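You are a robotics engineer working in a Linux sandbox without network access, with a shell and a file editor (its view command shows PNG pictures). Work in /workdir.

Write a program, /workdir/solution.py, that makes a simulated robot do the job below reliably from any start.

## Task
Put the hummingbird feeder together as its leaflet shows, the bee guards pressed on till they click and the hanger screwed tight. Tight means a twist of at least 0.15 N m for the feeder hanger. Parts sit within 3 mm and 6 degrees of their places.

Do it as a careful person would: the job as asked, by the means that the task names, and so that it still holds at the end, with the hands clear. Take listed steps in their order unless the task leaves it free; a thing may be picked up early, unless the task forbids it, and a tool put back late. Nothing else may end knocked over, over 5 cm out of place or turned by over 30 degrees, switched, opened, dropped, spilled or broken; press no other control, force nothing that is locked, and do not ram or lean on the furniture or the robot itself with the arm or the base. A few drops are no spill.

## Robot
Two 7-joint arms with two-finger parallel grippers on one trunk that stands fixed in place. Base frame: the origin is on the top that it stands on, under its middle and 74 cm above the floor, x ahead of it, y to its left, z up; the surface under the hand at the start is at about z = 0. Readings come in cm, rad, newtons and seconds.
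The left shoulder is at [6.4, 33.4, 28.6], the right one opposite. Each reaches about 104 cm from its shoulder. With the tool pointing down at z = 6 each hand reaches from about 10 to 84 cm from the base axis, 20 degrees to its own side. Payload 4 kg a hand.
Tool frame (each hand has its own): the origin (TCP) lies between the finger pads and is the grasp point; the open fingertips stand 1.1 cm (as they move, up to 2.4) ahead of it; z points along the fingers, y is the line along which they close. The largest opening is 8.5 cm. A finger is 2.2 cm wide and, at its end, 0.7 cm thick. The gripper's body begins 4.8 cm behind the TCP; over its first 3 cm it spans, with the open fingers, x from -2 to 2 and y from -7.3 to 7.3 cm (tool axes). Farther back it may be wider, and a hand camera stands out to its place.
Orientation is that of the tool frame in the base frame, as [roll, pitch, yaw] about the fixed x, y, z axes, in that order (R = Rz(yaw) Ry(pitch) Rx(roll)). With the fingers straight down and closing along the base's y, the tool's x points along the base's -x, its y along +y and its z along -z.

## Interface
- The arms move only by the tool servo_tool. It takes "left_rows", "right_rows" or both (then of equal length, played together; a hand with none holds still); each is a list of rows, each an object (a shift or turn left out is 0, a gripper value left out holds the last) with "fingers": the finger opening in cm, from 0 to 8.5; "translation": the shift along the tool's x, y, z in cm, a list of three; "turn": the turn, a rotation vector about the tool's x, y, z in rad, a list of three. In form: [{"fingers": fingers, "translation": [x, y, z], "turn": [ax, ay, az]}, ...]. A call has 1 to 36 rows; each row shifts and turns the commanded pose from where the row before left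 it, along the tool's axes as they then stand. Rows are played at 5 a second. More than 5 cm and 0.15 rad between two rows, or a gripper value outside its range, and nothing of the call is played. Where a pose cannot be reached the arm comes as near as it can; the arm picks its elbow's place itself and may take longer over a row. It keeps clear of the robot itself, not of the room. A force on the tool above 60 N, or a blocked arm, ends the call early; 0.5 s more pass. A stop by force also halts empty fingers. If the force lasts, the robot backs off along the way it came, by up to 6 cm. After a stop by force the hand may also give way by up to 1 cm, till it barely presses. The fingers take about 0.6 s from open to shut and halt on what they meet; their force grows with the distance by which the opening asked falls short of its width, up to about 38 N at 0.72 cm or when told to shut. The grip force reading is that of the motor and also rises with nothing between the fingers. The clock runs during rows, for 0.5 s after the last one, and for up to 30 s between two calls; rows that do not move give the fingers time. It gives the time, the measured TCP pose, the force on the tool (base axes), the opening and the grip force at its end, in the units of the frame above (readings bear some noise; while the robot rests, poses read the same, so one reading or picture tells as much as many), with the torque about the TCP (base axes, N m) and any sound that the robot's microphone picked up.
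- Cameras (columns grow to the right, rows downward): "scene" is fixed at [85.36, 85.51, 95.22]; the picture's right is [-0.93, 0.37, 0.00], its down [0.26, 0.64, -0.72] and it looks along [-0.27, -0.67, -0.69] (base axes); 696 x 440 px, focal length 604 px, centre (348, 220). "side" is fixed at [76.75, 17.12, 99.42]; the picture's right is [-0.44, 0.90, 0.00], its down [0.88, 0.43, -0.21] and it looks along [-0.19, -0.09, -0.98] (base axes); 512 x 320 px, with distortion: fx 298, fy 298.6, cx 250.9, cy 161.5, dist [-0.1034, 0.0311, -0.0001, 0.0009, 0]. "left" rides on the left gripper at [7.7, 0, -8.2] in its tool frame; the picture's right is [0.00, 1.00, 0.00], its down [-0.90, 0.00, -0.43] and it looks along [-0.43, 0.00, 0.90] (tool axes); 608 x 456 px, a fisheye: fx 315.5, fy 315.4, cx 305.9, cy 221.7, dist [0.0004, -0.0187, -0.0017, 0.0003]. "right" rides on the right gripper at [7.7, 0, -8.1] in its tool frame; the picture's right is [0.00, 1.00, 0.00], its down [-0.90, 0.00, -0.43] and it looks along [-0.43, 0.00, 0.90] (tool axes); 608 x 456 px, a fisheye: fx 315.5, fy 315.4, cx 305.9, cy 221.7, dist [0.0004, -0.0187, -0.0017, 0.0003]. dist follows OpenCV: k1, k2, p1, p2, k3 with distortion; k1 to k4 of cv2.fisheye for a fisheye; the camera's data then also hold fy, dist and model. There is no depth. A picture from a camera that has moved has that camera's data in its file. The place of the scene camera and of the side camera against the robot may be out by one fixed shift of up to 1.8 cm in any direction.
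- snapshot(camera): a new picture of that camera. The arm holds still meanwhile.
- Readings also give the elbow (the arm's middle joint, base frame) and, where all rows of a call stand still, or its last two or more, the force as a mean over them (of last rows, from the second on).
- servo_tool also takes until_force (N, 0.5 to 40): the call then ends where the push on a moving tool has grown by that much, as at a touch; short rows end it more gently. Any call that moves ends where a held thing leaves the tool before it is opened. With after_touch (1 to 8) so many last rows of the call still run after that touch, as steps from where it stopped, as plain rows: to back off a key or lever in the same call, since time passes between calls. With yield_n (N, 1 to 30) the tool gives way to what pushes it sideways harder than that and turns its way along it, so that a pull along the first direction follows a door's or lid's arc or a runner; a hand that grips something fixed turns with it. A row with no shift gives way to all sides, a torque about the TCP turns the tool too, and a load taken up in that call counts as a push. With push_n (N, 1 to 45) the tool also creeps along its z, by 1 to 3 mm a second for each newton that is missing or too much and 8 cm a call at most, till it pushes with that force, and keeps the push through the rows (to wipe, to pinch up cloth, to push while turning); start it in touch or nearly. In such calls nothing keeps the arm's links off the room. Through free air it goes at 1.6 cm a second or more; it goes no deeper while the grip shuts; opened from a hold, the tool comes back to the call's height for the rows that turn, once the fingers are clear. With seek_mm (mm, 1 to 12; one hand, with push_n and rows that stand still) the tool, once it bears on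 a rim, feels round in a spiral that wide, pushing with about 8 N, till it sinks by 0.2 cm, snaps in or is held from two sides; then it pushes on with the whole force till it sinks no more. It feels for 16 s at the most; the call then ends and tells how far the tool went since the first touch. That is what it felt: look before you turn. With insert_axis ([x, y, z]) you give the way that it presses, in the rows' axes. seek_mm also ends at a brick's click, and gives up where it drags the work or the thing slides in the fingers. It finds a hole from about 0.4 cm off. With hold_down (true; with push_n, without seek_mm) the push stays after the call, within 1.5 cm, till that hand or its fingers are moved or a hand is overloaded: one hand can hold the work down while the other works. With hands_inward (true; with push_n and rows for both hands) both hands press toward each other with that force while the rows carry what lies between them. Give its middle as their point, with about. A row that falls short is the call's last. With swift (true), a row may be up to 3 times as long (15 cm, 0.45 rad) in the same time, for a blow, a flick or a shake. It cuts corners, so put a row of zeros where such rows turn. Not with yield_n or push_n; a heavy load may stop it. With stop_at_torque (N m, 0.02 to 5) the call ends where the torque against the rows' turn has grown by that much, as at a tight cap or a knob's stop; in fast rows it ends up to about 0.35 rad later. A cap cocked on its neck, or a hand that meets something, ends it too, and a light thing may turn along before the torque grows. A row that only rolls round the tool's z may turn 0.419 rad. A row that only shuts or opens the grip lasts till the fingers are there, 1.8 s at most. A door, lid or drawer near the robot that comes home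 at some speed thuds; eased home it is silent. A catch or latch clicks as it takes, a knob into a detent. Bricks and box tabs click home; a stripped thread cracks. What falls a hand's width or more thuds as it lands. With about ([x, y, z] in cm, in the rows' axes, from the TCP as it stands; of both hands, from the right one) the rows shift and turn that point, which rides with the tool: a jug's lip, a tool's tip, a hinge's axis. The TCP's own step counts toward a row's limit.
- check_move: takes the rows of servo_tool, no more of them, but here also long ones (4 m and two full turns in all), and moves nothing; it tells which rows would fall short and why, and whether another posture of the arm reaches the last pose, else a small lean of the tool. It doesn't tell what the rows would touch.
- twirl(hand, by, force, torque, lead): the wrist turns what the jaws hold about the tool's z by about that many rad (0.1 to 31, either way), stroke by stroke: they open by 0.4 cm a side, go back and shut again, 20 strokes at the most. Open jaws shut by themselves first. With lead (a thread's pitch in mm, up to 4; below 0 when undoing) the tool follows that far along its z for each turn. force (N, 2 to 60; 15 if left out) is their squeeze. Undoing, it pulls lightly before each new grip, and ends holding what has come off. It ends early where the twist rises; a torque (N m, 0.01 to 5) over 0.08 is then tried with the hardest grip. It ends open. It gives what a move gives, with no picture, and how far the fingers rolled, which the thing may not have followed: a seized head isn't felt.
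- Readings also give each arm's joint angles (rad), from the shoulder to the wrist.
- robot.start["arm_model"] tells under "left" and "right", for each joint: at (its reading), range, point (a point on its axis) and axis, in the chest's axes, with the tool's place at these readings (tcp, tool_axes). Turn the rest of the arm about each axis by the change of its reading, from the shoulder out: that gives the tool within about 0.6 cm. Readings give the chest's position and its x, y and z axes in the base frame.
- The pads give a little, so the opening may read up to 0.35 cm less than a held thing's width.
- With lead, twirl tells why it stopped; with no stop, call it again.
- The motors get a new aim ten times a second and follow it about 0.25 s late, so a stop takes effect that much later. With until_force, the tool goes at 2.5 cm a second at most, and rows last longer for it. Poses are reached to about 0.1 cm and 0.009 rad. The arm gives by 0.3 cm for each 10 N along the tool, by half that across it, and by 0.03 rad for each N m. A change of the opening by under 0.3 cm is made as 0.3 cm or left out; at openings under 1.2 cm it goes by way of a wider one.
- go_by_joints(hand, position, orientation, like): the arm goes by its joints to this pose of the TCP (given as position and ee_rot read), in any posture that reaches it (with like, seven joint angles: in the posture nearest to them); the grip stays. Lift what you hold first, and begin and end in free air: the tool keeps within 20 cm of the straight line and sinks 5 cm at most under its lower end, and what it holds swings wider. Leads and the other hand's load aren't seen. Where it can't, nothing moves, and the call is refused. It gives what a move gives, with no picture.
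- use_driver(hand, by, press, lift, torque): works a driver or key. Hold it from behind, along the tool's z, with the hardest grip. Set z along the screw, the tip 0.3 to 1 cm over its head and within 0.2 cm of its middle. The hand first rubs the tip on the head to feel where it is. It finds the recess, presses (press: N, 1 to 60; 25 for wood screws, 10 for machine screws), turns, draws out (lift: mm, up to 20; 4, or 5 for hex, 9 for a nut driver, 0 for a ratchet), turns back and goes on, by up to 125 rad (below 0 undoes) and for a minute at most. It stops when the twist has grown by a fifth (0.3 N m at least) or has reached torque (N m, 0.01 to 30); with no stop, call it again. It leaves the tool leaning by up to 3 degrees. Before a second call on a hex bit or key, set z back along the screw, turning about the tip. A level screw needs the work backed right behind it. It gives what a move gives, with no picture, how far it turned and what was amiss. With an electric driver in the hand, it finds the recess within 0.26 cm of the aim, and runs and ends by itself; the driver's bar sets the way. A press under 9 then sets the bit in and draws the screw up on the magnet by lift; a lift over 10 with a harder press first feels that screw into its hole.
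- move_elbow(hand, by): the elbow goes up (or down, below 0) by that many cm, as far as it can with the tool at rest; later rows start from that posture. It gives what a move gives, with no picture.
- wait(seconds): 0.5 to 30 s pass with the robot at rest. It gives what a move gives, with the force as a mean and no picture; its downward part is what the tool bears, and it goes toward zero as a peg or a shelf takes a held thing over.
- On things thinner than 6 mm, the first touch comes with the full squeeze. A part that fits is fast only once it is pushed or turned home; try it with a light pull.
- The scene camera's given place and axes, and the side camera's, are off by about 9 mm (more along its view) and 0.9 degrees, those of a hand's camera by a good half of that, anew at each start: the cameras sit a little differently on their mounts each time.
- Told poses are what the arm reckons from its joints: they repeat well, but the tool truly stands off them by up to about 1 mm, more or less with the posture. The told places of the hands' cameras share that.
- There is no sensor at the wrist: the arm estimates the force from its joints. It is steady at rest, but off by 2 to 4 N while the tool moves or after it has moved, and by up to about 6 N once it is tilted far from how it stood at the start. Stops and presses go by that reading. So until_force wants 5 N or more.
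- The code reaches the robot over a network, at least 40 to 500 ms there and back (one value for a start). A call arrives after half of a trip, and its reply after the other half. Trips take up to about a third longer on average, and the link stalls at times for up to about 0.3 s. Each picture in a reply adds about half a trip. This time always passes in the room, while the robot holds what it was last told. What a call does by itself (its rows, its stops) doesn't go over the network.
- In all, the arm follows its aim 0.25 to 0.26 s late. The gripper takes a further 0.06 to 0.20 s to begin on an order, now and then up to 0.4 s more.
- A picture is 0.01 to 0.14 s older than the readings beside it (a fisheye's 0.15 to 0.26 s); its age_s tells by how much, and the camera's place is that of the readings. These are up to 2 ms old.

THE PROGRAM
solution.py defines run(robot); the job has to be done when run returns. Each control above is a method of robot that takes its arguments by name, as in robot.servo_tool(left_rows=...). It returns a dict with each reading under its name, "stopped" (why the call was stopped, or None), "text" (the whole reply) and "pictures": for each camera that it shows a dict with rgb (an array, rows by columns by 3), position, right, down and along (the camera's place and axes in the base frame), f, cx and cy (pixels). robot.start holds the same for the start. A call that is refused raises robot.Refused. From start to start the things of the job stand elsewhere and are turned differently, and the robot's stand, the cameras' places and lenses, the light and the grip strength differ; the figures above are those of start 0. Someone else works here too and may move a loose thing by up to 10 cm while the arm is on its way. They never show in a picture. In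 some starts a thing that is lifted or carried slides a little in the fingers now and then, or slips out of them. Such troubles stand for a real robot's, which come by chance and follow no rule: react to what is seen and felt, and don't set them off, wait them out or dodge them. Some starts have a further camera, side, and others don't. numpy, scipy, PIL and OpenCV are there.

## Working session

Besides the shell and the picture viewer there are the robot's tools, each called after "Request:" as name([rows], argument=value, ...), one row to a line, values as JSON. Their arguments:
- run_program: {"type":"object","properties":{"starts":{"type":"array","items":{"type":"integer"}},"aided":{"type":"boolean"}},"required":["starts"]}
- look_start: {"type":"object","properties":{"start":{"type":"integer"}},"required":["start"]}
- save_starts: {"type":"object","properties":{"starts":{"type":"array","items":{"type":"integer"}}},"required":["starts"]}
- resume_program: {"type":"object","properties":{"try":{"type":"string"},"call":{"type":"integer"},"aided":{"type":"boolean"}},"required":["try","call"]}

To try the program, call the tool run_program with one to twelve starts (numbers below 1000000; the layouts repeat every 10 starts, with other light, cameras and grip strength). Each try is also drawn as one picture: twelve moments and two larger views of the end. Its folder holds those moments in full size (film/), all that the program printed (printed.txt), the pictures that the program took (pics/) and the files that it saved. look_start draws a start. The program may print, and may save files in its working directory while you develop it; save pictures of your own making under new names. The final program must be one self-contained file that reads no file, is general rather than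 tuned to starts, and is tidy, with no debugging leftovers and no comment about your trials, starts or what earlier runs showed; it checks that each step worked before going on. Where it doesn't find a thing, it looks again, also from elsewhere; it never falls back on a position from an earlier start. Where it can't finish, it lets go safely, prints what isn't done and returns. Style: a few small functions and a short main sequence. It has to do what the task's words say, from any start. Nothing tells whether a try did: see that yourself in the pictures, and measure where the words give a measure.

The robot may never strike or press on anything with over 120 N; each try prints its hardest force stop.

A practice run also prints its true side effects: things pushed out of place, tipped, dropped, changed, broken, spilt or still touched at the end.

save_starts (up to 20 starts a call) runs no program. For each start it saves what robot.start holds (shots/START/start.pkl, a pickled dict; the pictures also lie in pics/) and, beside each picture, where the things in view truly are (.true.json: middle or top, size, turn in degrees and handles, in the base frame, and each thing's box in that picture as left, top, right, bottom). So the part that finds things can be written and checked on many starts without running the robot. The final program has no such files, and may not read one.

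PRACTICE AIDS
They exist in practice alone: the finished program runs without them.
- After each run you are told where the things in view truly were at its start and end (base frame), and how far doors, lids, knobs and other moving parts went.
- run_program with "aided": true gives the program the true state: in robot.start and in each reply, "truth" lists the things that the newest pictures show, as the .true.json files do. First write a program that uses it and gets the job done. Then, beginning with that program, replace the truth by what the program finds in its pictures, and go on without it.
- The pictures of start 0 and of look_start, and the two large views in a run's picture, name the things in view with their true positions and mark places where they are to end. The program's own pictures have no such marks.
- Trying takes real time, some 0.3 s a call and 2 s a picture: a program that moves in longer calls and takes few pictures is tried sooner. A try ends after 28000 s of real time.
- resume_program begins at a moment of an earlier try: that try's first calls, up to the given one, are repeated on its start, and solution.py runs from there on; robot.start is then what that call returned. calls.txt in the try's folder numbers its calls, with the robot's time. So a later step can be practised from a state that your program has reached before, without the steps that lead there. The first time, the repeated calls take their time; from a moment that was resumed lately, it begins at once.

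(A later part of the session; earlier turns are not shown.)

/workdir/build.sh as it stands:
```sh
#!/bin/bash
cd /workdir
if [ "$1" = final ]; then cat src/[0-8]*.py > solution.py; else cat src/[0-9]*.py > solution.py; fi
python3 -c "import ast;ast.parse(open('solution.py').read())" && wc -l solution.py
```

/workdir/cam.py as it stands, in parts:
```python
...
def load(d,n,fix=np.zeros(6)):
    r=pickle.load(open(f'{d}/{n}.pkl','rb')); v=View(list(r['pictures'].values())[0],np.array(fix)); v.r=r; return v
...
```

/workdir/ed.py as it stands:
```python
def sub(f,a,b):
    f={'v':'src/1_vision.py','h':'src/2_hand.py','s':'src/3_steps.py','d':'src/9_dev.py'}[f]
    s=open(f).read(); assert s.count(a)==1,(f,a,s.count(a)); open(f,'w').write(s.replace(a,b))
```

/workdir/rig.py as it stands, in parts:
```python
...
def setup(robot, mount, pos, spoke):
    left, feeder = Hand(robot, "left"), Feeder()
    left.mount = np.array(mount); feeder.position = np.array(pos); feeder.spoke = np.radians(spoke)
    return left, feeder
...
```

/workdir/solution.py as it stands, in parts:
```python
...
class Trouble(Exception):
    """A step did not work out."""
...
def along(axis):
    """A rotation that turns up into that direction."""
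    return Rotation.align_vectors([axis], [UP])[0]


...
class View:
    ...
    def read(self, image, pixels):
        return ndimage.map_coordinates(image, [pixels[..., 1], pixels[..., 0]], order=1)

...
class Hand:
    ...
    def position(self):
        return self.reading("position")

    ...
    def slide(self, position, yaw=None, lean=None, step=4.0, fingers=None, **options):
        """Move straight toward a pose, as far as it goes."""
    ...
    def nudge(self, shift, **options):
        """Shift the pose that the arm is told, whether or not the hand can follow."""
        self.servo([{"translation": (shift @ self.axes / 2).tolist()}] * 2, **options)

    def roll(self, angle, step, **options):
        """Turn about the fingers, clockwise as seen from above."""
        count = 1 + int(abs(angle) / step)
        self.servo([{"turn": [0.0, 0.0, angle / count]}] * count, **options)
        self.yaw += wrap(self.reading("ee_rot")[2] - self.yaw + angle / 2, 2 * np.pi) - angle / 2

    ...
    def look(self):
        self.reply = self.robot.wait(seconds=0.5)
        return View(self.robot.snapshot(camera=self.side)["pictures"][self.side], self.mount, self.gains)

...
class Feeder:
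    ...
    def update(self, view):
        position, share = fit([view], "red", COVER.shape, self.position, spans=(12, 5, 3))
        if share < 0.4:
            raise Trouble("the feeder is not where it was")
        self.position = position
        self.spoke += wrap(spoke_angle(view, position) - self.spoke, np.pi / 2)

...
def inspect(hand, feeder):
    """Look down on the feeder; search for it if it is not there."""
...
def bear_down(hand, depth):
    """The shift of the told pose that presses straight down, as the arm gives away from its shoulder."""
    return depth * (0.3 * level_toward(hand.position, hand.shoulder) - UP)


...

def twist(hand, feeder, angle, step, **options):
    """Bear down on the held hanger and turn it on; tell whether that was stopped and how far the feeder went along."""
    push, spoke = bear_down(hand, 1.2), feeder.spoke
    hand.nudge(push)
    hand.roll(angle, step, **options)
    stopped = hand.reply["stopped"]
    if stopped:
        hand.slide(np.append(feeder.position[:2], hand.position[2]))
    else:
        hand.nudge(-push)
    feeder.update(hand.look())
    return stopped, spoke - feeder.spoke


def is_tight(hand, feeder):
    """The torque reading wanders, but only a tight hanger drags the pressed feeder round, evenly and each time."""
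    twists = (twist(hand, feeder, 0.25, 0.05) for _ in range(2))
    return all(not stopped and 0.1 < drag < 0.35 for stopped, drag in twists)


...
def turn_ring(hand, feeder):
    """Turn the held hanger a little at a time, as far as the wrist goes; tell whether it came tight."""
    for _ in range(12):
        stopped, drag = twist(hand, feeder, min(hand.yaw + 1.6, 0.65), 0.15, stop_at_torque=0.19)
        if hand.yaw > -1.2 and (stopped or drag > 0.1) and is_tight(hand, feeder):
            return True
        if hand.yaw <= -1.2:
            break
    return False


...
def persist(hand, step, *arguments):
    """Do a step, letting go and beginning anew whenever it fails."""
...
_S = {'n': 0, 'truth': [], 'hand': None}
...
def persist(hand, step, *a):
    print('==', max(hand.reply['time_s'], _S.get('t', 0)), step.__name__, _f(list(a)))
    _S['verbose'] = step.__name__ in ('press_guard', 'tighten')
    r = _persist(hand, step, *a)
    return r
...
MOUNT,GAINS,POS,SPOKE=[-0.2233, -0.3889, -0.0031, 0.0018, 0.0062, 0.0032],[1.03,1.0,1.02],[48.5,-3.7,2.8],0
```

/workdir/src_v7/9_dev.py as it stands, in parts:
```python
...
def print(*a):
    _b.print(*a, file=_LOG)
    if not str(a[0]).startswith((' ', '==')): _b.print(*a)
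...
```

```bash
cd /workdir; grep -n -A22 "no room" runs/047_start100/log.txt | cut -c1-220 | head -50; echo; grep -A200 "== .* tighten" runs/047_start100/log.txt | grep -v "^    >" | cut -c1-200
```

```text
12:  ! best_grip [L bee guard [[35.31 28.57  0.  ]] arr [0.00 -0.25 0.25 -0.40 0.40] arr] there is no room for the bee guard
13-  . measure [v6 hanger [39.86 28.3  -0.  ]] -> [[39.98 28.35 -0.  ] 1.54] share 0.83 TRUE [40.1, 28.3] z0.0 yaw 86.0 tilt 0
14-  . best_grip [L hanger [[39.98 28.35 -0.  ]] arr [0.00] arr] -> [[39.98 28.35 -0.  ] 1.54 0.00] 
15-  . measure [v7 hanger [39.98 28.35 -0.  ]] -> [[40.   28.34 -0.  ] 1.50] share 0.79 TRUE [40.1, 28.3] z0.0 yaw 86.0 tilt 0
16-  . measure [v8 hanger [39.89 28.35 -0.01]] -> [[39.86 28.27 -0.01] 1.54] share 0.78 TRUE [40.0, 28.3] z0.0 yaw 88.0 tilt 0
17-  . check_hold [L v8 0.35] -> None off [-0.09 -0.03 10.38] turn 0.00 w 0.41
18-  . best_grip [L hanger many [1.54] [0.00] arr] -> [[53. 18.  0.] 1.54 0.00] 
19-  . after let_go v9 []
20:put_all: there is no room for the bee guard
21-  . after let_go v10 []
22-  . inspect [L F] -> v11 [48.28 -3.66  2.8 ] spoke -22.5 share 0.99 TRUE [48.5, -3.7] z2.8 yaw 68.0 tilt 0
23-  . seated v11 bee guard True score 0.97 off 0.07  TRUE [53.3, -1.6] z4.9 yaw 77.0 tilt 0
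24-  . seated v11 bee guard True score 0.95 off 0.09  TRUE [46.5, 1.1] z4.9 yaw 86.0 tilt 0
25-  . seated v11 bee guard True score 0.96 off 0.13  TRUE [43.7, -5.6] z4.9 yaw 88.0 tilt 0
26-  . seated v11 bee guard False score 0.00 off 0.91 
27-  . agree [[v12 v13 v14] flower 0.00 0.64] -> [] 
28-  . agree [[v12 v13 v14] bee guard 0.00 0.64] -> [[35.35 28.73  0.  ]] 
29-  . agree [[v12 v13 v14] ant moat 0.00 0.64] -> [[57.16 28.83 -0.  ]] 
30-  . agree [[v12 v13 v14] hanger 0.00 0.64] -> [[53.14 18.09 -0.  ]] 
31-  . examine [[v15 v16 v17] bee guard [35.35 28.73  0.  ]] -> [[35.31 28.57  0.74] [0. 0. 1.]]  TRUE [35.4, 28.6] z0.0 yaw 98.0 tilt 0
32-  . set_upright [L R bee guard [35.35 28.73  0.  ] arr] -> [35.31 28.57  0.  ] 
33-  . measure [v18 bee guard [35.24 28.57 -0.  ]] -> [[35.29 28.59 -0.  ] 0.00] share 0.89 TRUE [35.4, 28.6] z0.0 yaw 98.0 tilt 0
34-  . best_grip [L bee guard [[35.29 28.59 -0.  ]] arr [0.00 -0.25 0.25 -0.40 0.40] arr] -> [[35.29 28.59 -0.  ] 0.00 0.00] 
35-  . measure [v19 bee guard [35.29 28.59 -0.  ]] -> [[35.26 28.6  -0.  ] 0.00] share 0.96 TRUE [35.4, 28.6] z0.0 yaw 98.0 tilt 0
36-  . measure [v20 bee guard [35.26 28.58  0.  ]] -> [[35.28 28.63  0.  ] 0.00] share 0.89 TRUE [35.4, 28.6] z0.0 yaw 98.0 tilt 0
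37-  . check_hold [L v20 0.35] -> None off [-0.02 -0.05  2.84] turn 0.00 w 1.43
38-  . measure [v21 bee guard [48.3  -8.42  7.98]] -> [[48.28 -8.42  7.98] 0.00] share 0.92 TRUE [48.5, -8.4] z8.0 yaw 98.0 tilt 0
39-  . check_hold [L v21 0.20] -> None off [-0.04 -0.05  2.84] turn 0.00 w 1.43
40-  . post_dot v21 [50.21 -8.43  5.8 ] [ 0.09 -0.04]
41-    > 721.7 l [50.35 -8.5   7.66] F [ 0.8 -0.2  1.6] T [ 0.2  -0.08  0.12] w 1.43 E [33. 13. 54.] stopped in row 7 (left hand): the force on the tool changed by as much as was asked; the commanded pose now li 
42-  . lower [L [50.29 -8.46  5.8 ]] -> True [50.3  -8.45  4.82]

== 895.6 tighten [F]
  . inspect [L F] -> v48 [48.3  -3.61  2.8 ] spoke -22.0 share 0.97 TRUE [48.5, -3.6] z2.8 yaw 68.0 tilt 0
  . measure [v48 hanger [48.3  -3.61  5.9 ]] -> [[48.27 -3.66  5.9 ] 1.57] share 0.89 TRUE [48.4, -3.7] z5.9 yaw 88.0 tilt 0
  . twist [L F 0.65 0.15] -> [None 0.00] yaw 0.92 [48.26 -3.61 16.32] share 0.88 TRUE [48.4, -3.5] z2.8 yaw 68.0 tilt 0
  . twist [L F 0.65 0.15] -> [None 0.00] yaw 0.27 [48.27 -3.62 16.3 ] share 0.93 TRUE [48.4, -3.5] z2.8 yaw 68.0 tilt 0
  . twist [L F 0.65 0.15] -> [None -0.01] yaw -0.38 [48.3  -3.63 16.29] share 0.86 TRUE [48.4, -3.5] z2.8 yaw 68.0 tilt 0
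  . twist [L F 0.65 0.15] -> [None 0.00] yaw -1.03 [48.24 -3.65 16.3 ] share 0.90 TRUE [48.3, -3.5] z2.7 yaw 69.0 tilt 0
  . twist [L F 0.57 0.15] -> [None 0.01] yaw -1.60 [48.33 -3.73 16.31] share 0.90 TRUE [48.5, -3.5] z2.8 yaw 68.0 tilt 0
  . inspect [L F] -> v54 [48.29 -3.48  2.8 ] spoke -22.3 share 0.96 TRUE [48.5, -3.5] z2.8 yaw 68.0 tilt 0
  . measure [v54 hanger [48.29 -3.48  5.9 ]] -> [[48.32 -3.52  5.9 ] 1.54] share 0.93 TRUE [48.5, -3.6] z5.8 yaw -92.0 tilt 0
  . twist [L F 0.65 0.15] -> [None 0.01] yaw 0.89 [48.31 -3.53 16.35] share 0.86 TRUE [48.4, -3.6] z2.8 yaw 68.0 tilt 0
  . twist [L F 0.65 0.15] -> [None 0.02] yaw 0.23 [48.28 -3.56 16.3 ] share 0.90 TRUE [48.2, -3.5] z2.8 yaw 67.0 tilt 0
  . twist [L F 0.65 0.15] -> [None 0.01] yaw -0.41 [48.32 -3.55 16.31] share 0.86 TRUE [48.2, -3.4] z2.8 yaw 65.0 tilt 0
  . twist [L F 0.65 0.15] -> [None 0.02] yaw -1.06 [48.32 -3.59 16.32] share 0.89 TRUE [48.3, -3.3] z2.7 yaw 65.0 tilt 0
  . twist [L F 0.54 0.15] -> [None 0.01] yaw -1.60 [48.26 -3.62 16.3 ] share 0.89 TRUE [48.4, -3.3] z2.7 yaw 64.0 tilt 0
  . inspect [L F] -> v60 [48.19 -3.3   2.8 ] spoke -26.2 share 0.99 TRUE [48.4, -3.3] z2.8 yaw 64.0 tilt 0
  . measure [v60 hanger [48.19 -3.3   5.9 ]] -> [[48.28 -3.34  5.9 ] 1.54] share 0.88 TRUE [48.4, -3.4] z5.8 yaw 88.0 tilt 0
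  . twist [L F 0.65 0.15] -> [None -0.01] yaw 0.89 [48.2  -3.37 16.37] share 0.90 TRUE [48.3, -3.3] z2.8 yaw 64.0 tilt 0
  . twist [L F 0.65 0.15] -> [None 0.00] yaw 0.24 [48.21 -3.37 16.34] share 0.90 TRUE [48.3, -3.3] z2.8 yaw 64.0 tilt 0
  . twist [L F 0.65 0.15] -> [None 0.00] yaw -0.41 [48.22 -3.38 16.37] share 0.88 TRUE [48.2, -3.3] z2.8 yaw 64.0 tilt 1
  . twist [L F 0.65 0.15] -> [None 0.00] yaw -1.06 [48.27 -3.41 16.4 ] share 0.90 TRUE [48.2, -3.2] z2.8 yaw 64.0 tilt 1
  . twist [L F 0.54 0.15] -> [None 0.00] yaw -1.60 [48.19 -3.45 16.38] share 0.90 TRUE [48.3, -3.3] z2.8 yaw 64.0 tilt 0
  . inspect [L F] -> v66 [48.12 -3.23  2.8 ] spoke -26.5 share 1.00 TRUE [48.3, -3.2] z2.8 yaw 64.0 tilt 0
  . measure [v66 hanger [48.12 -3.23  5.9 ]] -> [[48.23 -3.27  5.9 ] 1.54] share 0.92 TRUE [48.3, -3.3] z5.7 yaw -92.0 tilt 0
  . twist [L F 0.65 0.15] -> [None 0.00] yaw 0.89 [48.21 -3.26 16.36] share 0.89 TRUE [48.3, -3.3] z2.8 yaw 64.0 tilt 0
  . twist [L F 0.65 0.15] -> [None 0.00] yaw 0.24 [48.27 -3.29 16.34] share 0.90 TRUE [48.3, -3.2] z2.8 yaw 63.0 tilt 0
  . twist [L F 0.65 0.15] -> [None 0.00] yaw -0.41 [48.23 -3.33 16.33] share 0.83 TRUE [48.2, -3.2] z2.8 yaw 63.0 tilt 0
  . twist [L F 0.65 0.15] -> [None 0.01] yaw -1.06 [48.21 -3.29 16.36] share 0.90 TRUE [48.2, -3.1] z2.8 yaw 63.0 tilt 0
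  . twist [L F 0.54 0.15] -> [None 0.01] yaw -1.60 [48.19 -3.3  16.32] share 0.88 TRUE [48.3, -3.1] z2.7 yaw 62.0 tilt 0
  . inspect [L F] -> v72 [48.06 -3.07  2.8 ] spoke -28.0 share 0.99 TRUE [48.3, -3.1] z2.8 yaw 62.0 tilt 0
  . measure [v72 hanger [48.06 -3.07  5.9 ]] -> [[48.18 -3.12  5.9 ] 1.57] share 0.89 TRUE [48.3, -3.2] z5.7 yaw 88.0 tilt 0
  . twist [L F 0.65 0.15] -> [None 0.00] yaw 0.93 [48.18 -3.08 16.3 ] share 0.86 TRUE [48.2, -3.1] z2.8 yaw 62.0 tilt 0
  . twist [L F 0.65 0.15] -> [None 0.01] yaw 0.27 [48.21 -3.08 16.27] share 0.90 TRUE [48.1, -3.1] z2.8 yaw 61.0 tilt 0
  . twist [L F 0.65 0.15] -> [None 0.02] yaw -0.37 [48.22 -3.11 16.25] share 0.90 TRUE [48.1, -2.9] z2.8 yaw 60.0 tilt 0
  . twist [L F 0.65 0.15] -> [None 0.01] yaw -1.02 [48.21 -3.1  16.25] share 0.90 TRUE [48.2, -2.8] z2.7 yaw 60.0 tilt 0
  . twist [L F 0.58 0.15] -> [None 0.01] yaw -1.61 [48.24 -3.08 16.26] share 0.88 TRUE [48.3, -2.7] z2.7 yaw 59.0 tilt 1
  . inspect [L F] -> v78 [48.14 -2.7   2.8 ] spoke -31.5 share 1.00 TRUE [48.3, -2.7] z2.8 yaw 59.0 tilt 0
  . measure [v78 hanger [48.14 -2.7   5.9 ]] -> [[48.27 -2.75  5.9 ] 1.54] share 0.93 TRUE [48.3, -2.8] z5.6 yaw -92.0 tilt 0
  . twist [L F 0.65 0.15] -> [None 0.00] yaw 0.89 [48.27 -2.79 16.28] share 0.88 TRUE [48.3, -2.7] z2.8 yaw 59.0 tilt 0
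  . twist [L F 0.65 0.15] -> [stopped in row 5 (left hand): the torque grew by the amount asked; the commanded pose is now the measured one 0.00] yaw 0.52 [48.2  -2.75 16.28] share 0.89 TRUE [48.3, -2
  . twist [L F 0.25 0.05] -> [None 0.01] yaw 0.27 [48.23 -2.76 16.26] share 0.89 TRUE [48.2, -2.7] z2.8 yaw 58.0 tilt 0
  . is_tight [L F] -> False spoke -32.3 share 0.89 TRUE [48.2, -2.7] z2.8 yaw 58.0 tilt 0 TRUE [48.3, -2.7] z5.6 yaw -164.0 tilt 0
  . twist [L F 0.65 0.15] -> [None -0.00] yaw -0.38 [48.21 -2.8  16.25] share 0.86 TRUE [48.2, -2.7] z2.8 yaw 58.0 tilt 0
  . twist [L F 0.65 0.15] -> [None 0.00] yaw -1.02 [48.2  -2.84 16.23] share 0.90 TRUE [48.2, -2.7] z2.8 yaw 58.0 tilt 0
  . twist [L F 0.58 0.15] -> [None 0.01] yaw -1.60 [48.18 -2.72 16.18] share 0.89 TRUE [48.3, -2.7] z2.8 yaw 58.0 tilt 0
  . inspect [L F] -> v85 [48.14 -2.54  2.8 ] spoke -32.5 share 0.99 TRUE [48.3, -2.6] z2.8 yaw 58.0 tilt 0
  . measure [v85 hanger [48.14 -2.54  5.9 ]] -> [[48.3  -2.57  5.9 ] 1.50] share 0.92 TRUE [48.4, -2.6] z5.6 yaw 88.0 tilt 0
  . twist [L F 0.65 0.15] -> [stopped in row 3 (left hand): the torque grew by the amount asked; the commanded pose is now the measured one 0.36] yaw 1.28 [48.22 -2.57 16.28] share 0.92 TRUE [48.3, -2
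  . twist [L F 0.25 0.05] -> [None 0.03] yaw 1.03 [48.14 -2.59 16.25] share 0.85 TRUE [48.2, -2.6] z2.8 yaw 36.0 tilt 0
  . is_tight [L F] -> False spoke -54.7 share 0.85 TRUE [48.2, -2.6] z2.8 yaw 36.0 tilt 0 TRUE [48.2, -2.7] z5.7 yaw 59.0 tilt 0
  . twist [L F 0.65 0.15] -> [stopped in row 3 (left hand): the torque grew by the amount asked; the commanded pose is now the measured one 0.08] yaw 0.75 [48.05 -2.69 16.15] share 0.83 TRUE [48.0, -2
  . twist [L F 0.25 0.05] -> [None 0.13] yaw 0.52 [48.13 -2.64 16.13] share 0.85 TRUE [48.1, -2.6] z2.8 yaw 23.0 tilt 0
```

```bash
cd /workdir; grep -A200 "inspect \[L F\] -> v85" runs/047_start100/log.txt | sed 's/stopped in row/SR/; s/(left hand): the torque grew by the amount asked; the commanded pose is now the measured one/TQ/' | cut -c1-230; python3 - <<'EOF'
import pickle
for n in list(range(48,100,6))+list(range(84,96)):
    try: d=pickle.load(open(f'/workdir/runs/047_start100/view{n:03d}.pkl','rb'))
    except Exception as e: continue
    t=d['truth']; g=lambda k:[i['yaw'] for i in t if k in i['name']]
    c=g('cover')[0]
    print(n,'basin',g('basin'),'cover',c,'moat',g('moat'),'hanger',g('hanger'),'fl',[round((f-c+36)%72-36) for f in g('flower')], [i['foot_top_z'][0] for i in t if 'hanger' in i['name'] or 'moat' in i['name']])
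EOF
```

```text
  . inspect [L F] -> v85 [48.14 -2.54  2.8 ] spoke -32.5 share 0.99 TRUE [48.3, -2.6] z2.8 yaw 58.0 tilt 0
  . measure [v85 hanger [48.14 -2.54  5.9 ]] -> [[48.3  -2.57  5.9 ] 1.50] share 0.92 TRUE [48.4, -2.6] z5.6 yaw 88.0 tilt 0
    > 1150.7 l [48.36 -2.58 20.35] F [0.  0.6 0.9] T [ 0.08 -0.11 -0.05] w 3.59 E [29. 20. 61.]  
    > 1153.0 l [48.23 -2.55 16.29] F [1.3 0.5 0.4] T [ 0.01 -0.05  0.1 ] w 3.59 E [30. 19. 60.]  
    > 1154.2 l [48.24 -2.55 16.32] F [2.1 0.3 0.6] T [0.04 0.03 0.03] w 0.41 E [30. 19. 60.]  
    > 1155.2 l [48.22 -2.54 16.31] F [ 1.9  0.7 17.9] T [0.26 0.19 0.05] w 0.41 E [30. 20. 60.]  
    > 1156.5 l [48.2  -2.56 16.2 ] F [0.5 0.4 0.9] T [ 0.09  0.07 -0.08] w 0.41 E [30. 20. 60.] SR 3 TQ 
    > 1158.1 l [48.22 -2.57 16.27] F [0.7 0.1 0.4] T [ 0.02  0.01 -0.07] w 0.41 E [30. 20. 60.]  
  . twist [L F 0.65 0.15] -> [SR 3 TQ 0.36] yaw 1.28 [48.22 -2.57 16.28] share 0.92 TRUE [48.3, -2.7] z2.8 yaw 37.0 tilt 0
    > 1160.5 l [48.22 -2.55 16.17] F [ 3.6 -1.9 12.5] T [ 0.36  0.14 -0.05] w 0.41 E [30. 20. 60.]  
    > 1162.4 l [48.14 -2.58 16.18] F [ 3.  -2.7 12.7] T [0.22 0.09 0.16] w 0.41 E [31. 21. 60.]  
    > 1163.6 l [48.13 -2.58 16.22] F [ 1.1 -1.1  0.4] T [0.34 0.   0.01] w 0.41 E [31. 20. 60.]  
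  . twist [L F 0.25 0.05] -> [None 0.03] yaw 1.03 [48.14 -2.59 16.25] share 0.85 TRUE [48.2, -2.6] z2.8 yaw 36.0 tilt 0
  . is_tight [L F] -> False spoke -54.7 share 0.85 TRUE [48.2, -2.6] z2.8 yaw 36.0 tilt 0 TRUE [48.2, -2.7] z5.7 yaw 59.0 tilt 0
    > 1166.0 l [48.21 -2.54 16.17] F [ 2.9 -2.1 14.2] T [0.37 0.1  0.  ] w 0.41 E [31. 21. 60.]  
    > 1167.5 l [48.03 -2.54 16.16] F [ 1.4  1.2 -0.2] T [ 0.21  0.06 -0.19] w 0.41 E [32. 21. 60.] SR 3 TQ 
    > 1169.1 l [48.04 -2.69 16.15] F [-1.6 -0.4  1.7] T [ 0.16  0.04 -0.16] w 0.41 E [32. 21. 60.]  
  . twist [L F 0.65 0.15] -> [SR 3 TQ 0.08] yaw 0.75 [48.05 -2.69 16.15] share 0.83 TRUE [48.0, -2.7] z2.8 yaw 31.0 tilt 0
    > 1171.5 l [48.05 -2.68 16.14] F [-2.   0.3 19.5] T [ 0.23  0.21 -0.16] w 0.41 E [32. 21. 60.]  
    > 1173.4 l [48.03 -2.71 16.13] F [ 0.2 -1.  18.6] T [0.21 0.25 0.36] w 0.43 E [32. 22. 60.]  
    > 1174.4 l [48.12 -2.64 16.13] F [-1.1  0.8  2.4] T [ 0.15  0.02 -0.06] w 0.41 E [32. 22. 59.]  
  . twist [L F 0.25 0.05] -> [None 0.13] yaw 0.52 [48.13 -2.64 16.13] share 0.85 TRUE [48.1, -2.6] z2.8 yaw 23.0 tilt 0
    > 1176.9 l [48.11 -2.63 16.12] F [ 0.1  0.9 19.7] T [ 0.19  0.23 -0.08] w 0.41 E [32. 22. 60.]  
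    > 1178.7 l [48.14 -2.67 16.1 ] F [-0.2 -0.6 20.1] T [0.3  0.05 0.32] w 0.43 E [33. 23. 59.]  
    > 1179.7 l [48.19 -2.6  16.16] F [-0.4  0.6  3.2] T [ 0.21 -0.18 -0.08] w 0.41 E [33. 23. 59.]  
  . twist [L F 0.25 0.05] -> [None 0.25] yaw 0.26 [48.2  -2.62 16.16] share 0.88 TRUE [48.1, -2.6] z2.8 yaw 9.0 tilt 0
  . is_tight [L F] -> True spoke -81.5 share 0.88 TRUE [48.1, -2.6] z2.8 yaw 9.0 tilt 0 TRUE [48.1, -2.6] z5.6 yaw 15.0 tilt 0
    > 1182.2 l [48.18 -2.71 16.06] F [ 0.5 -0.7  0.9] T [ 0.16 -0.05 -0.13] w 3.59 E [33. 22. 59.]  
    > 1183.2 l [48.05 -2.68 21.05] F [ 1.7 -0.2 -2.1] T [ 0.26 -0.03 -0.08] w 3.59 E [32. 23. 60.]  
    > 1188.2 l [41.93 35.81 30.16] F [ 0.9 -0.2 -0.4] T [ 0.16 -0.16  0.04] w 3.59 E [12. 38. 70.]  
DONE
48 basin [79.0] cover 68.0 moat [92.0] hanger [88.0] fl [-3, -3, 0, 1] [5.2, 5.9]
54 basin [78.0] cover 68.0 moat [91.0] hanger [-92.0] fl [-3, -3, 0, 1] [5.2, 5.8]
60 basin [75.0] cover 64.0 moat [88.0] hanger [88.0] fl [-3, -3, 0, 1] [5.2, 5.8]
66 basin [74.0] cover 64.0 moat [88.0] hanger [-92.0] fl [-3, -3, 0, 0] [5.2, 5.7]
72 basin [73.0] cover 62.0 moat [86.0] hanger [88.0] fl [-3, -3, 1, 1] [5.2, 5.7]
78 basin [69.0] cover 59.0 moat [83.0] hanger [-92.0] fl [-3, -3, 0, 1] [5.2, 5.6]
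84 basin [68.0] cover 58.0 moat [82.0] hanger [88.0] fl [-3, -3, 0, 1] [5.2, 5.6]
90 basin [18.0] cover 9.0 moat [34.0] hanger [15.0] fl [-4, -6, -5, -2] [5.2, 5.6]
84 basin [68.0] cover 58.0 moat [82.0] hanger [88.0] fl [-3, -3, 0, 1] [5.2, 5.6]
85 basin [68.0] cover 58.0 moat [82.0] hanger [88.0] fl [-3, -3, 0, 1] [5.2, 5.6]
86 basin [47.0] cover 37.0 moat [62.0] hanger [74.0] fl [-3, -6, -5, -1] [5.3, 5.7]
87 basin [45.0] cover 36.0 moat [61.0] hanger [59.0] fl [-4, -6, -6, -2] [5.3, 5.7]
88 basin [40.0] cover 31.0 moat [56.0] hanger [43.0] fl [-4, -6, -6, -2] [5.2, 5.6]
89 basin [33.0] cover 23.0 moat [48.0] hanger [29.0] fl [-3, -6, -5, -1] [5.2, 5.6]
90 basin [18.0] cover 9.0 moat [34.0] hanger [15.0] fl [-4, -6, -5, -2] [5.2, 5.6]
91 basin [18.0] cover 9.0 moat [34.0] hanger [15.0] fl [-4, -6, -5, -2] [5.2, 5.6]
```

```bash
cd /workdir; cat > t82.py <<'EOF'
import json,sys,glob,re,numpy as np
run=sys.argv[1]
calls=[l.split() for l in open(f'runs/{run}/calls.txt') if l[0].isdigit()]
snaps=[c for c in calls if c[3]=='snapshot']
fs=sorted(glob.glob(f'runs/{run}/pics/*_*.json'),key=lambda f:int(re.search(r'/(\d+)_[a-z]+\.',f)[1]))
fs=[f for f in fs if '/000_' not in f and 'true' not in f]
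print(len(snaps),len(fs),len(calls))
out=[]
for c,f in list(zip(snaps[::-1],fs[::-1]))[:60]:
    d=json.load(open(f))
    if abs(d['position'][2]-29.2)<0.8: out.append((c[0],c[1],f.split('/')[-1],np.round(np.array(d['position'])-[7.7,0,0],1).tolist()))
for o in out[::-1]: print(o)
EOF
for r in 046_start109 046_start777771 047_start100; do python3 t82.py $r; done
```

```text
186 186 880
('574', '750.7', '625_left.json', [49.8, -5.3, 29.1])
('577', '752.9', '628_left.json', [49.8, -5.3, 29.1])
('618', '807.2', '671_left.json', [49.9, -5.4, 29.1])
('621', '809.5', '674_left.json', [49.7, -5.3, 29.2])
('654', '851.3', '708_left.json', [49.7, -5.4, 29.2])
('692', '897.8', '747_left.json', [49.5, -5.5, 29.2])
('735', '948.0', '791_left.json', [49.4, -5.5, 29.2])
('773', '992.5', '830_left.json', [49.4, -5.5, 29.1])
('811', '1038.1', '869_left.json', [49.2, -5.6, 29.1])
('849', '1084.6', '907_left.json', [49.2, -5.4, 29.1])
194 194 927
('611', '1005.3', '666_left.json', [42.9, -10.7, 29.2])
('652', '1072.9', '708_left.json', [43.0, -10.8, 29.2])
('655', '1076.2', '711_left.json', [42.9, -10.9, 29.2])
('668', '1097.7', '725_left.json', [43.1, -10.8, 29.1])
('701', '1149.7', '759_left.json', [42.9, -10.7, 29.2])
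('744', '1212.8', '803_left.json', [42.3, -10.4, 29.2])
('777', '1264.8', '837_left.json', [42.1, -9.9, 29.1])
('820', '1329.5', '880_left.json', [41.6, -10.0, 29.2])
('863', '1392.6', '924_left.json', [41.3, -9.8, 29.1])
('906', '1457.4', '968_left.json', [41.0, -9.6, 29.2])
195 92 929
('645', '837.5', '700_left.json', [48.3, -3.7, 29.2])
('648', '839.8', '703_left.json', [48.2, -3.6, 29.2])
('689', '895.7', '745_left.json', [48.3, -3.6, 29.3])
('692', '898.0', '748_left.json', [48.2, -3.5, 29.2])
('725', '938.2', '782_left.json', [48.4, -3.4, 29.2])
('758', '978.6', '816_left.json', [48.2, -3.1, 29.2])
('792', '1020.7', '850_left.json', [48.2, -3.1, 29.1])
('825', '1061.7', '884_left.json', [48.1, -2.9, 29.1])
('858', '1103.3', '918_left.json', [48.1, -2.6, 29.2])
('896', '1147.7', '957_left.json', [48.0, -2.5, 29.2])
('928', '1184.5', '989_left.json', [47.8, -0.6, 29.2])
```

```bash
cd /workdir; cat > rigJ.py <<'EOF'
def _st(tag):
    t = _S['truth']; g = lambda k: [i['yaw'] for i in t if k in i['name']]
    try:
        c = g('cover')[0]
        print('  ST', tag, 'cover', c, 'h-b', (g('hanger')[0] - g('basin')[0]) % 360, 'm-b', (g('moat')[0] - g('basin')[0]) % 360, 'fl', [round((f - c + 36) % 72 - 36) for f in g('flower')], [i['foot_top_z'][0] for i in t if 'hanger' in i['name'] or 'moat' in i['name']], [i['centre'][:2] for i in t if 'cover' in i['name']])
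    except IndexError: pass
_tw = twist
def twist(hand, feeder, angle, step, **o):
    if o and VAR is not None: step, o = VAR
    r = _tw(hand, feeder, angle, step, **o)
    _st('%.2f %s drag %.2f T %s' % (angle, bool(r[0]), r[1], ''))
    return r
def run(robot):
    robot.start = dict(robot.start, **robot.wait(seconds=0.5))
    left, feeder = setup(robot, MOUNT, POS, SPOKE); left.gains = np.array(GAINS)
    inspect(left, feeder); _st('start')
    print('RESULT', persist(left, tighten, feeder))
    left.look(); _st('end')
EOF
cat > rj.sh <<'EOF'
./build.sh >/dev/null; cat rig.py rigJ.py >> solution.py
case $1 in
100) echo 'MOUNT,GAINS,POS,SPOKE=[-0.2233, -0.3889, -0.0031, 0.0018, 0.0062, 0.0032],[1.03,1.0,1.02],[48.2,-2.7,2.8],0' >> solution.py;;
109) echo 'MOUNT,GAINS,POS,SPOKE=[-0.0987, 0.1805, 0.0587, -0.0073, -0.0028, 0.0025] , [0.945, 1.0, 1.058],[49.5,-5.4,2.8],0' >> solution.py;;
esac
echo "VAR=$2" >> solution.py
EOF
bash rj.sh 100 '(0.15,{})'
```

```text
(no output)
```

Request:
resume_program(try="047_start100", call=858, aided=true)

```text
start 100: the program ran to its end; ended at 1176 s after 62 calls; force stops 0; side effects: none; picture: runs/048_start100/film.png
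truly, at the start (base frame, cm): nectar basin middle [48.4, -3.8, 3.4], turned 78.0 degrees; feeder cover middle [52.0, -30.1, 1.5], turned 67.0 degrees; feeder flower middle [61.5, 9.1, 0.5], turned 98.0 degrees; feeder flower middle [54.7, 10.4, 0.5], turned 92.0 degrees; feeder flower middle [47.1, 9.4, 0.5], turned 144.0 degrees; feeder flower middle [48.3, 19.5, 0.5], turned 160.0 degrees; ant moat middle [57.2, 28.9, 0.9], turned 92.0 degrees; bee guard middle [37.3, 3.4, 0.8], turned 86.0 degrees; bee guard middle [39.9, 22.0, 0.8], turned 94.0 degrees; bee guard middle [35.8, 13.3, 0.8], turned 87.0 degrees; bee guard middle [39.1, 14.6, 0.8], turned 77.0 degrees; feeder hanger middle [40.1, 28.3, 5.3], turned 86.0 degrees; feeder leaflet middle [21.2, 2.5, 13.3], turned 96.0 degrees
truly, at the end (base frame, cm): nectar basin middle [48.2, -2.7, 3.4], turned 22.0 degrees; feeder cover middle [48.3, -2.7, 4.3], turned 12.0 degrees; feeder flower middle [45.4, -7.0, 4.5], turned 9.0 degrees; feeder flower middle [44.0, 0.1, 4.5], turned 9.0 degrees; feeder flower middle [52.6, -5.5, 4.5], turned 84.0 degrees; feeder flower middle [51.1, 1.7, 4.5], turned 85.0 degrees; ant moat middle [48.2, -2.7, 6.0], turned 36.0 degrees; bee guard middle [51.1, 1.7, 5.5], turned 30.0 degrees; bee guard middle [45.4, -7.0, 5.5], turned 42.0 degrees; bee guard middle [43.9, 0.2, 5.5], turned 32.0 degrees; bee guard middle [52.6, -5.5, 5.5], turned 21.0 degrees; feeder hanger middle [48.2, -2.7, 10.9], turned 22.0 degrees; feeder leaflet middle [21.2, 2.5, 13.3], turned 96.0 degrees; pulp cup middle [32.0, -56.2, 3.5], turned 90.0 degrees; juice cup middle [34.5, -66.8, 3.5], turned 90.0 degrees; juicer auger middle [15.5, -55.8, 3.5], turned 90.0 degrees
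RESULT True
```

```bash
cd /workdir; grep -E "ST|is_tight" runs/048*/log.txt | cut -c1-150
```

```text
  ST start cover 59.0 h-b 199.0 m-b 14.0 fl [-3, -3, 0, 1] [5.2, 5.6] [[48.3, -2.7]]
  ST 0.65 False drag 0.00 T  cover 59.0 h-b 159.0 m-b 14.0 fl [-3, -3, 0, 1] [5.2, 5.6] [[48.3, -2.8]]
  ST 0.65 False drag 0.00 T  cover 58.0 h-b 122.0 m-b 13.0 fl [-2, -3, 1, 1] [5.2, 5.6] [[48.3, -2.7]]
  ST 0.65 False drag 0.00 T  cover 58.0 h-b 85.0 m-b 13.0 fl [-3, -3, 0, 1] [5.2, 5.6] [[48.3, -2.7]]
  ST 0.65 False drag 0.01 T  cover 58.0 h-b 49.0 m-b 14.0 fl [-3, -3, 0, 0] [5.2, 5.6] [[48.3, -2.7]]
  ST 0.50 False drag 0.01 T  cover 57.0 h-b 20.0 m-b 13.0 fl [-3, -3, 0, 1] [5.2, 5.6] [[48.4, -2.6]]
  ST 0.65 False drag 0.31 T  cover 39.0 h-b 1.0 m-b 13.0 fl [-2, -3, 1, 1] [5.2, 5.6] [[48.3, -2.7]]
  ST 0.25 False drag 0.24 T  cover 26.0 h-b 1.0 m-b 14.0 fl [-3, -3, 0, 1] [5.2, 5.6] [[48.3, -2.7]]
  ST 0.25 False drag 0.25 T  cover 12.0 h-b 0.0 m-b 14.0 fl [-3, -3, 0, 1] [5.2, 5.6] [[48.3, -2.7]]
  . is_tight [L F] -> True spoke -78.5 share 0.89 TRUE [48.3, -2.7] z2.8 yaw 12.0 tilt 0 TRUE [48.3, -2.7] z5.6 yaw 22.0 tilt 0
  ST end cover 12.0 h-b 0.0 m-b 14.0 fl [-3, -3, 0, 1] [5.2, 5.6] [[48.3, -2.7]]
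```

```bash
cd /workdir; bash rj.sh 109 '(0.15,{})'
```

```text
(no output)
```

Request:
resume_program(try="046_start109", call=811, aided=true)

```text
start 109: the program ran to its end; ended at 1111 s after 62 calls; force stops 0; side effects: none; picture: runs/049_start109/film.png
truly, at the start (base frame, cm): nectar basin middle [49.8, -5.3, 3.4], turned 98.0 degrees; feeder cover middle [53.3, -27.8, 1.5], turned 104.0 degrees; feeder flower middle [56.3, 11.2, 0.5], turned 81.0 degrees; feeder flower middle [64.8, 6.0, 0.5], turned 99.0 degrees; feeder flower middle [49.3, 9.7, 0.5], turned 129.0 degrees; feeder flower middle [47.6, 17.5, 0.5], turned 150.0 degrees; ant moat middle [50.9, 29.4, 0.9], turned 114.0 degrees; bee guard middle [43.0, 7.3, 0.8], turned 112.0 degrees; bee guard middle [42.9, 19.5, 0.8], turned 89.0 degrees; bee guard middle [36.5, 8.4, 0.8], turned 121.0 degrees; bee guard middle [37.6, 20.2, 0.8], turned 85.0 degrees; feeder hanger middle [29.0, 24.5, 5.3], turned 74.0 degrees; feeder leaflet middle [20.5, -3.6, 13.3], turned 82.0 degrees
truly, at the end (base frame, cm): nectar basin middle [49.3, -5.4, 3.4], turned 57.0 degrees; feeder cover middle [49.3, -5.4, 4.3], turned 64.0 degrees; feeder flower middle [47.6, -0.5, 4.5], turned 65.0 degrees; feeder flower middle [44.4, -7.1, 4.5], turned 62.0 degrees; feeder flower middle [50.9, -10.3, 4.5], turned 64.0 degrees; feeder flower middle [54.2, -3.7, 4.5], turned 138.0 degrees; ant moat middle [49.2, -5.5, 6.0], turned 74.0 degrees; bee guard middle [47.6, -0.5, 5.5], turned 72.0 degrees; bee guard middle [54.2, -3.7, 5.5], turned 49.0 degrees; bee guard middle [50.9, -10.3, 5.5], turned 81.0 degrees; bee guard middle [44.4, -7.0, 5.5], turned 44.0 degrees; feeder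 hanger middle [49.3, -5.4, 10.9], turned 24.0 degrees; feeder leaflet middle [20.5, -3.6, 13.3], turned 82.0 degrees; pulp cup middle [32.0, -56.2, 3.5], turned 90.0 degrees; juice cup middle [34.5, -66.8, 3.5], turned 90.0 degrees; juicer auger middle [15.5, -55.8, 3.5], turned 90.0 degrees
RESULT True
```

```bash
cd /workdir; grep -E "ST|is_tight" runs/049*/log.txt | cut -c1-150
```

```text
  ST start cover 107.0 h-b 167.0 m-b 16.0 fl [1, -2, 0, 2] [5.2, 5.6] [[49.1, -5.5]]
  ST 0.65 False drag 0.00 T  cover 106.0 h-b 130.0 m-b 17.0 fl [2, -1, 1, 2] [5.3, 5.7] [[49.3, -5.4]]
  ST 0.65 False drag 0.01 T  cover 106.0 h-b 94.0 m-b 17.0 fl [2, -1, 1, 2] [5.3, 5.7] [[49.2, -5.5]]
  ST 0.65 False drag 0.00 T  cover 106.0 h-b 56.0 m-b 16.0 fl [1, -2, 0, 2] [5.3, 5.7] [[49.2, -5.5]]
  ST 0.65 False drag 0.01 T  cover 105.0 h-b 20.0 m-b 17.0 fl [2, -1, 1, 2] [5.3, 5.7] [[49.2, -5.5]]
  ST 0.53 False drag 0.00 T  cover 105.0 h-b 350.0 m-b 17.0 fl [1, -2, 0, 2] [5.3, 5.7] [[49.3, -5.5]]
  ST 0.65 False drag 0.23 T  cover 92.0 h-b 327.0 m-b 16.0 fl [1, -2, 0, 2] [5.2, 5.6] [[49.3, -5.4]]
  ST 0.25 False drag 0.24 T  cover 78.0 h-b 327.0 m-b 16.0 fl [1, -2, 0, 2] [5.2, 5.6] [[49.3, -5.4]]
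  ST 0.25 False drag 0.25 T  cover 64.0 h-b 327.0 m-b 17.0 fl [1, -2, 0, 2] [5.2, 5.6] [[49.3, -5.4]]
  . is_tight [L F] -> True spoke -26.2 share 0.90 TRUE [49.3, -5.4] z2.8 yaw 64.0 tilt 0 TRUE [49.3, -5.5] z5.6 yaw 24.0 tilt 0
  ST end cover 64.0 h-b 327.0 m-b 17.0 fl [1, -2, 0, 2] [5.2, 5.6] [[49.3, -5.4]]
```

```bash
cd /workdir; cat > e22.py <<'EOF'
exec(open('ed.py').read())
sub('s','''def twist(hand, feeder, angle, step, **options):
    """Bear down on the held hanger and turn it on; tell whether that was stopped and how far the feeder went along."""
    push, spoke = bear_down(hand, 1.2), feeder.spoke
    hand.nudge(push)
    hand.roll(angle, step, **options)
    stopped = hand.reply["stopped"]
    if stopped:
        hand.slide(np.append(feeder.position[:2], hand.position[2]))
    else:
        hand.nudge(-push)
    feeder.update(hand.look())
    return stopped, spoke - feeder.spoke
''','''def twist(hand, feeder, angle, step):
    """Bear down on the held hanger and turn it on; tell how far the feeder went along."""
    push, spoke = bear_down(hand, 1.2), feeder.spoke
    hand.nudge(push)
    hand.roll(angle, step)
    if hand.reply["stopped"]:
        raise Trouble(f"turning the hanger was stopped: {hand.reply['stopped']}")
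    hand.nudge(-push)
    feeder.update(hand.look())
    return spoke - feeder.spoke
''')
sub('s','''    """The torque reading wanders, but only a tight hanger drags the pressed feeder round, evenly and each time."""
    twists = (twist(hand, feeder, 0.25, 0.05) for _ in range(2))
    return all(not stopped and 0.1 < drag < 0.35 for stopped, drag in twists)
''','''    """The torque reading wanders, but only a tight hanger drags the pressed feeder round, evenly and each time."""
    return all(0.1 < twist(hand, feeder, 0.25, 0.05) < 0.35 for _ in range(2))
''')
sub('s','''        stopped, drag = twist(hand, feeder, min(hand.yaw + 1.6, 0.65), 0.15, stop_at_torque=0.19)
        if hand.yaw > -1.2 and (stopped or drag > 0.1) and is_tight(hand, feeder):
''','''        drag = twist(hand, feeder, min(hand.yaw + 1.6, 0.65), 0.15)
        if hand.yaw > -1.2 and drag > 0.1 and is_tight(hand, feeder):
''')
sub('h','''    def roll(self, angle, step, **options):''','''    def roll(self, angle, step):''')
sub('h','''[0.0, 0.0, angle / count]}] * count, **options)''','''[0.0, 0.0, angle / count]}] * count)''')
EOF
python3 e22.py; ./build.sh final; awk 'length>120' solution.py; python3 -m pyflakes solution.py 2>/dev/null; for r in runs/04[0126]*; do cat $r/printed.txt; done | cut -c1-90 | sed 's/[0-9]\+/N/g' | sort | uniq -c | sort -rn
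```

```text
1031 solution.py
     47 The feeder is put together.
     19 put_all: there is no room for the bee guard
     10 put_all: the flower is not where it was
      7 put_all: the flower has shifted in the fingers
      6 put_all: the left hand was stopped: stopped in row N (left hand): the held thing left the 
      4 put_all: the bee guard is not where it was
      3 put_cover: the cover is not where it was
      2 tighten: the hanger's ring is not in the fingers
      1 put_cover: the right hand was stopped: stopped in row N (right hand): the held thing left 
      1 put_all: the flower does not sit in its place
      1 put_all: the bee guard does not go down
      1 put_all: the ant moat is not where it was
      1 press_guard: a bee guard did not click
      1 calibrate: the cover is not where it was
      1 Not done: bee guards on the posts; bee guard N pressed home; bee guard N pressed home; bee
```

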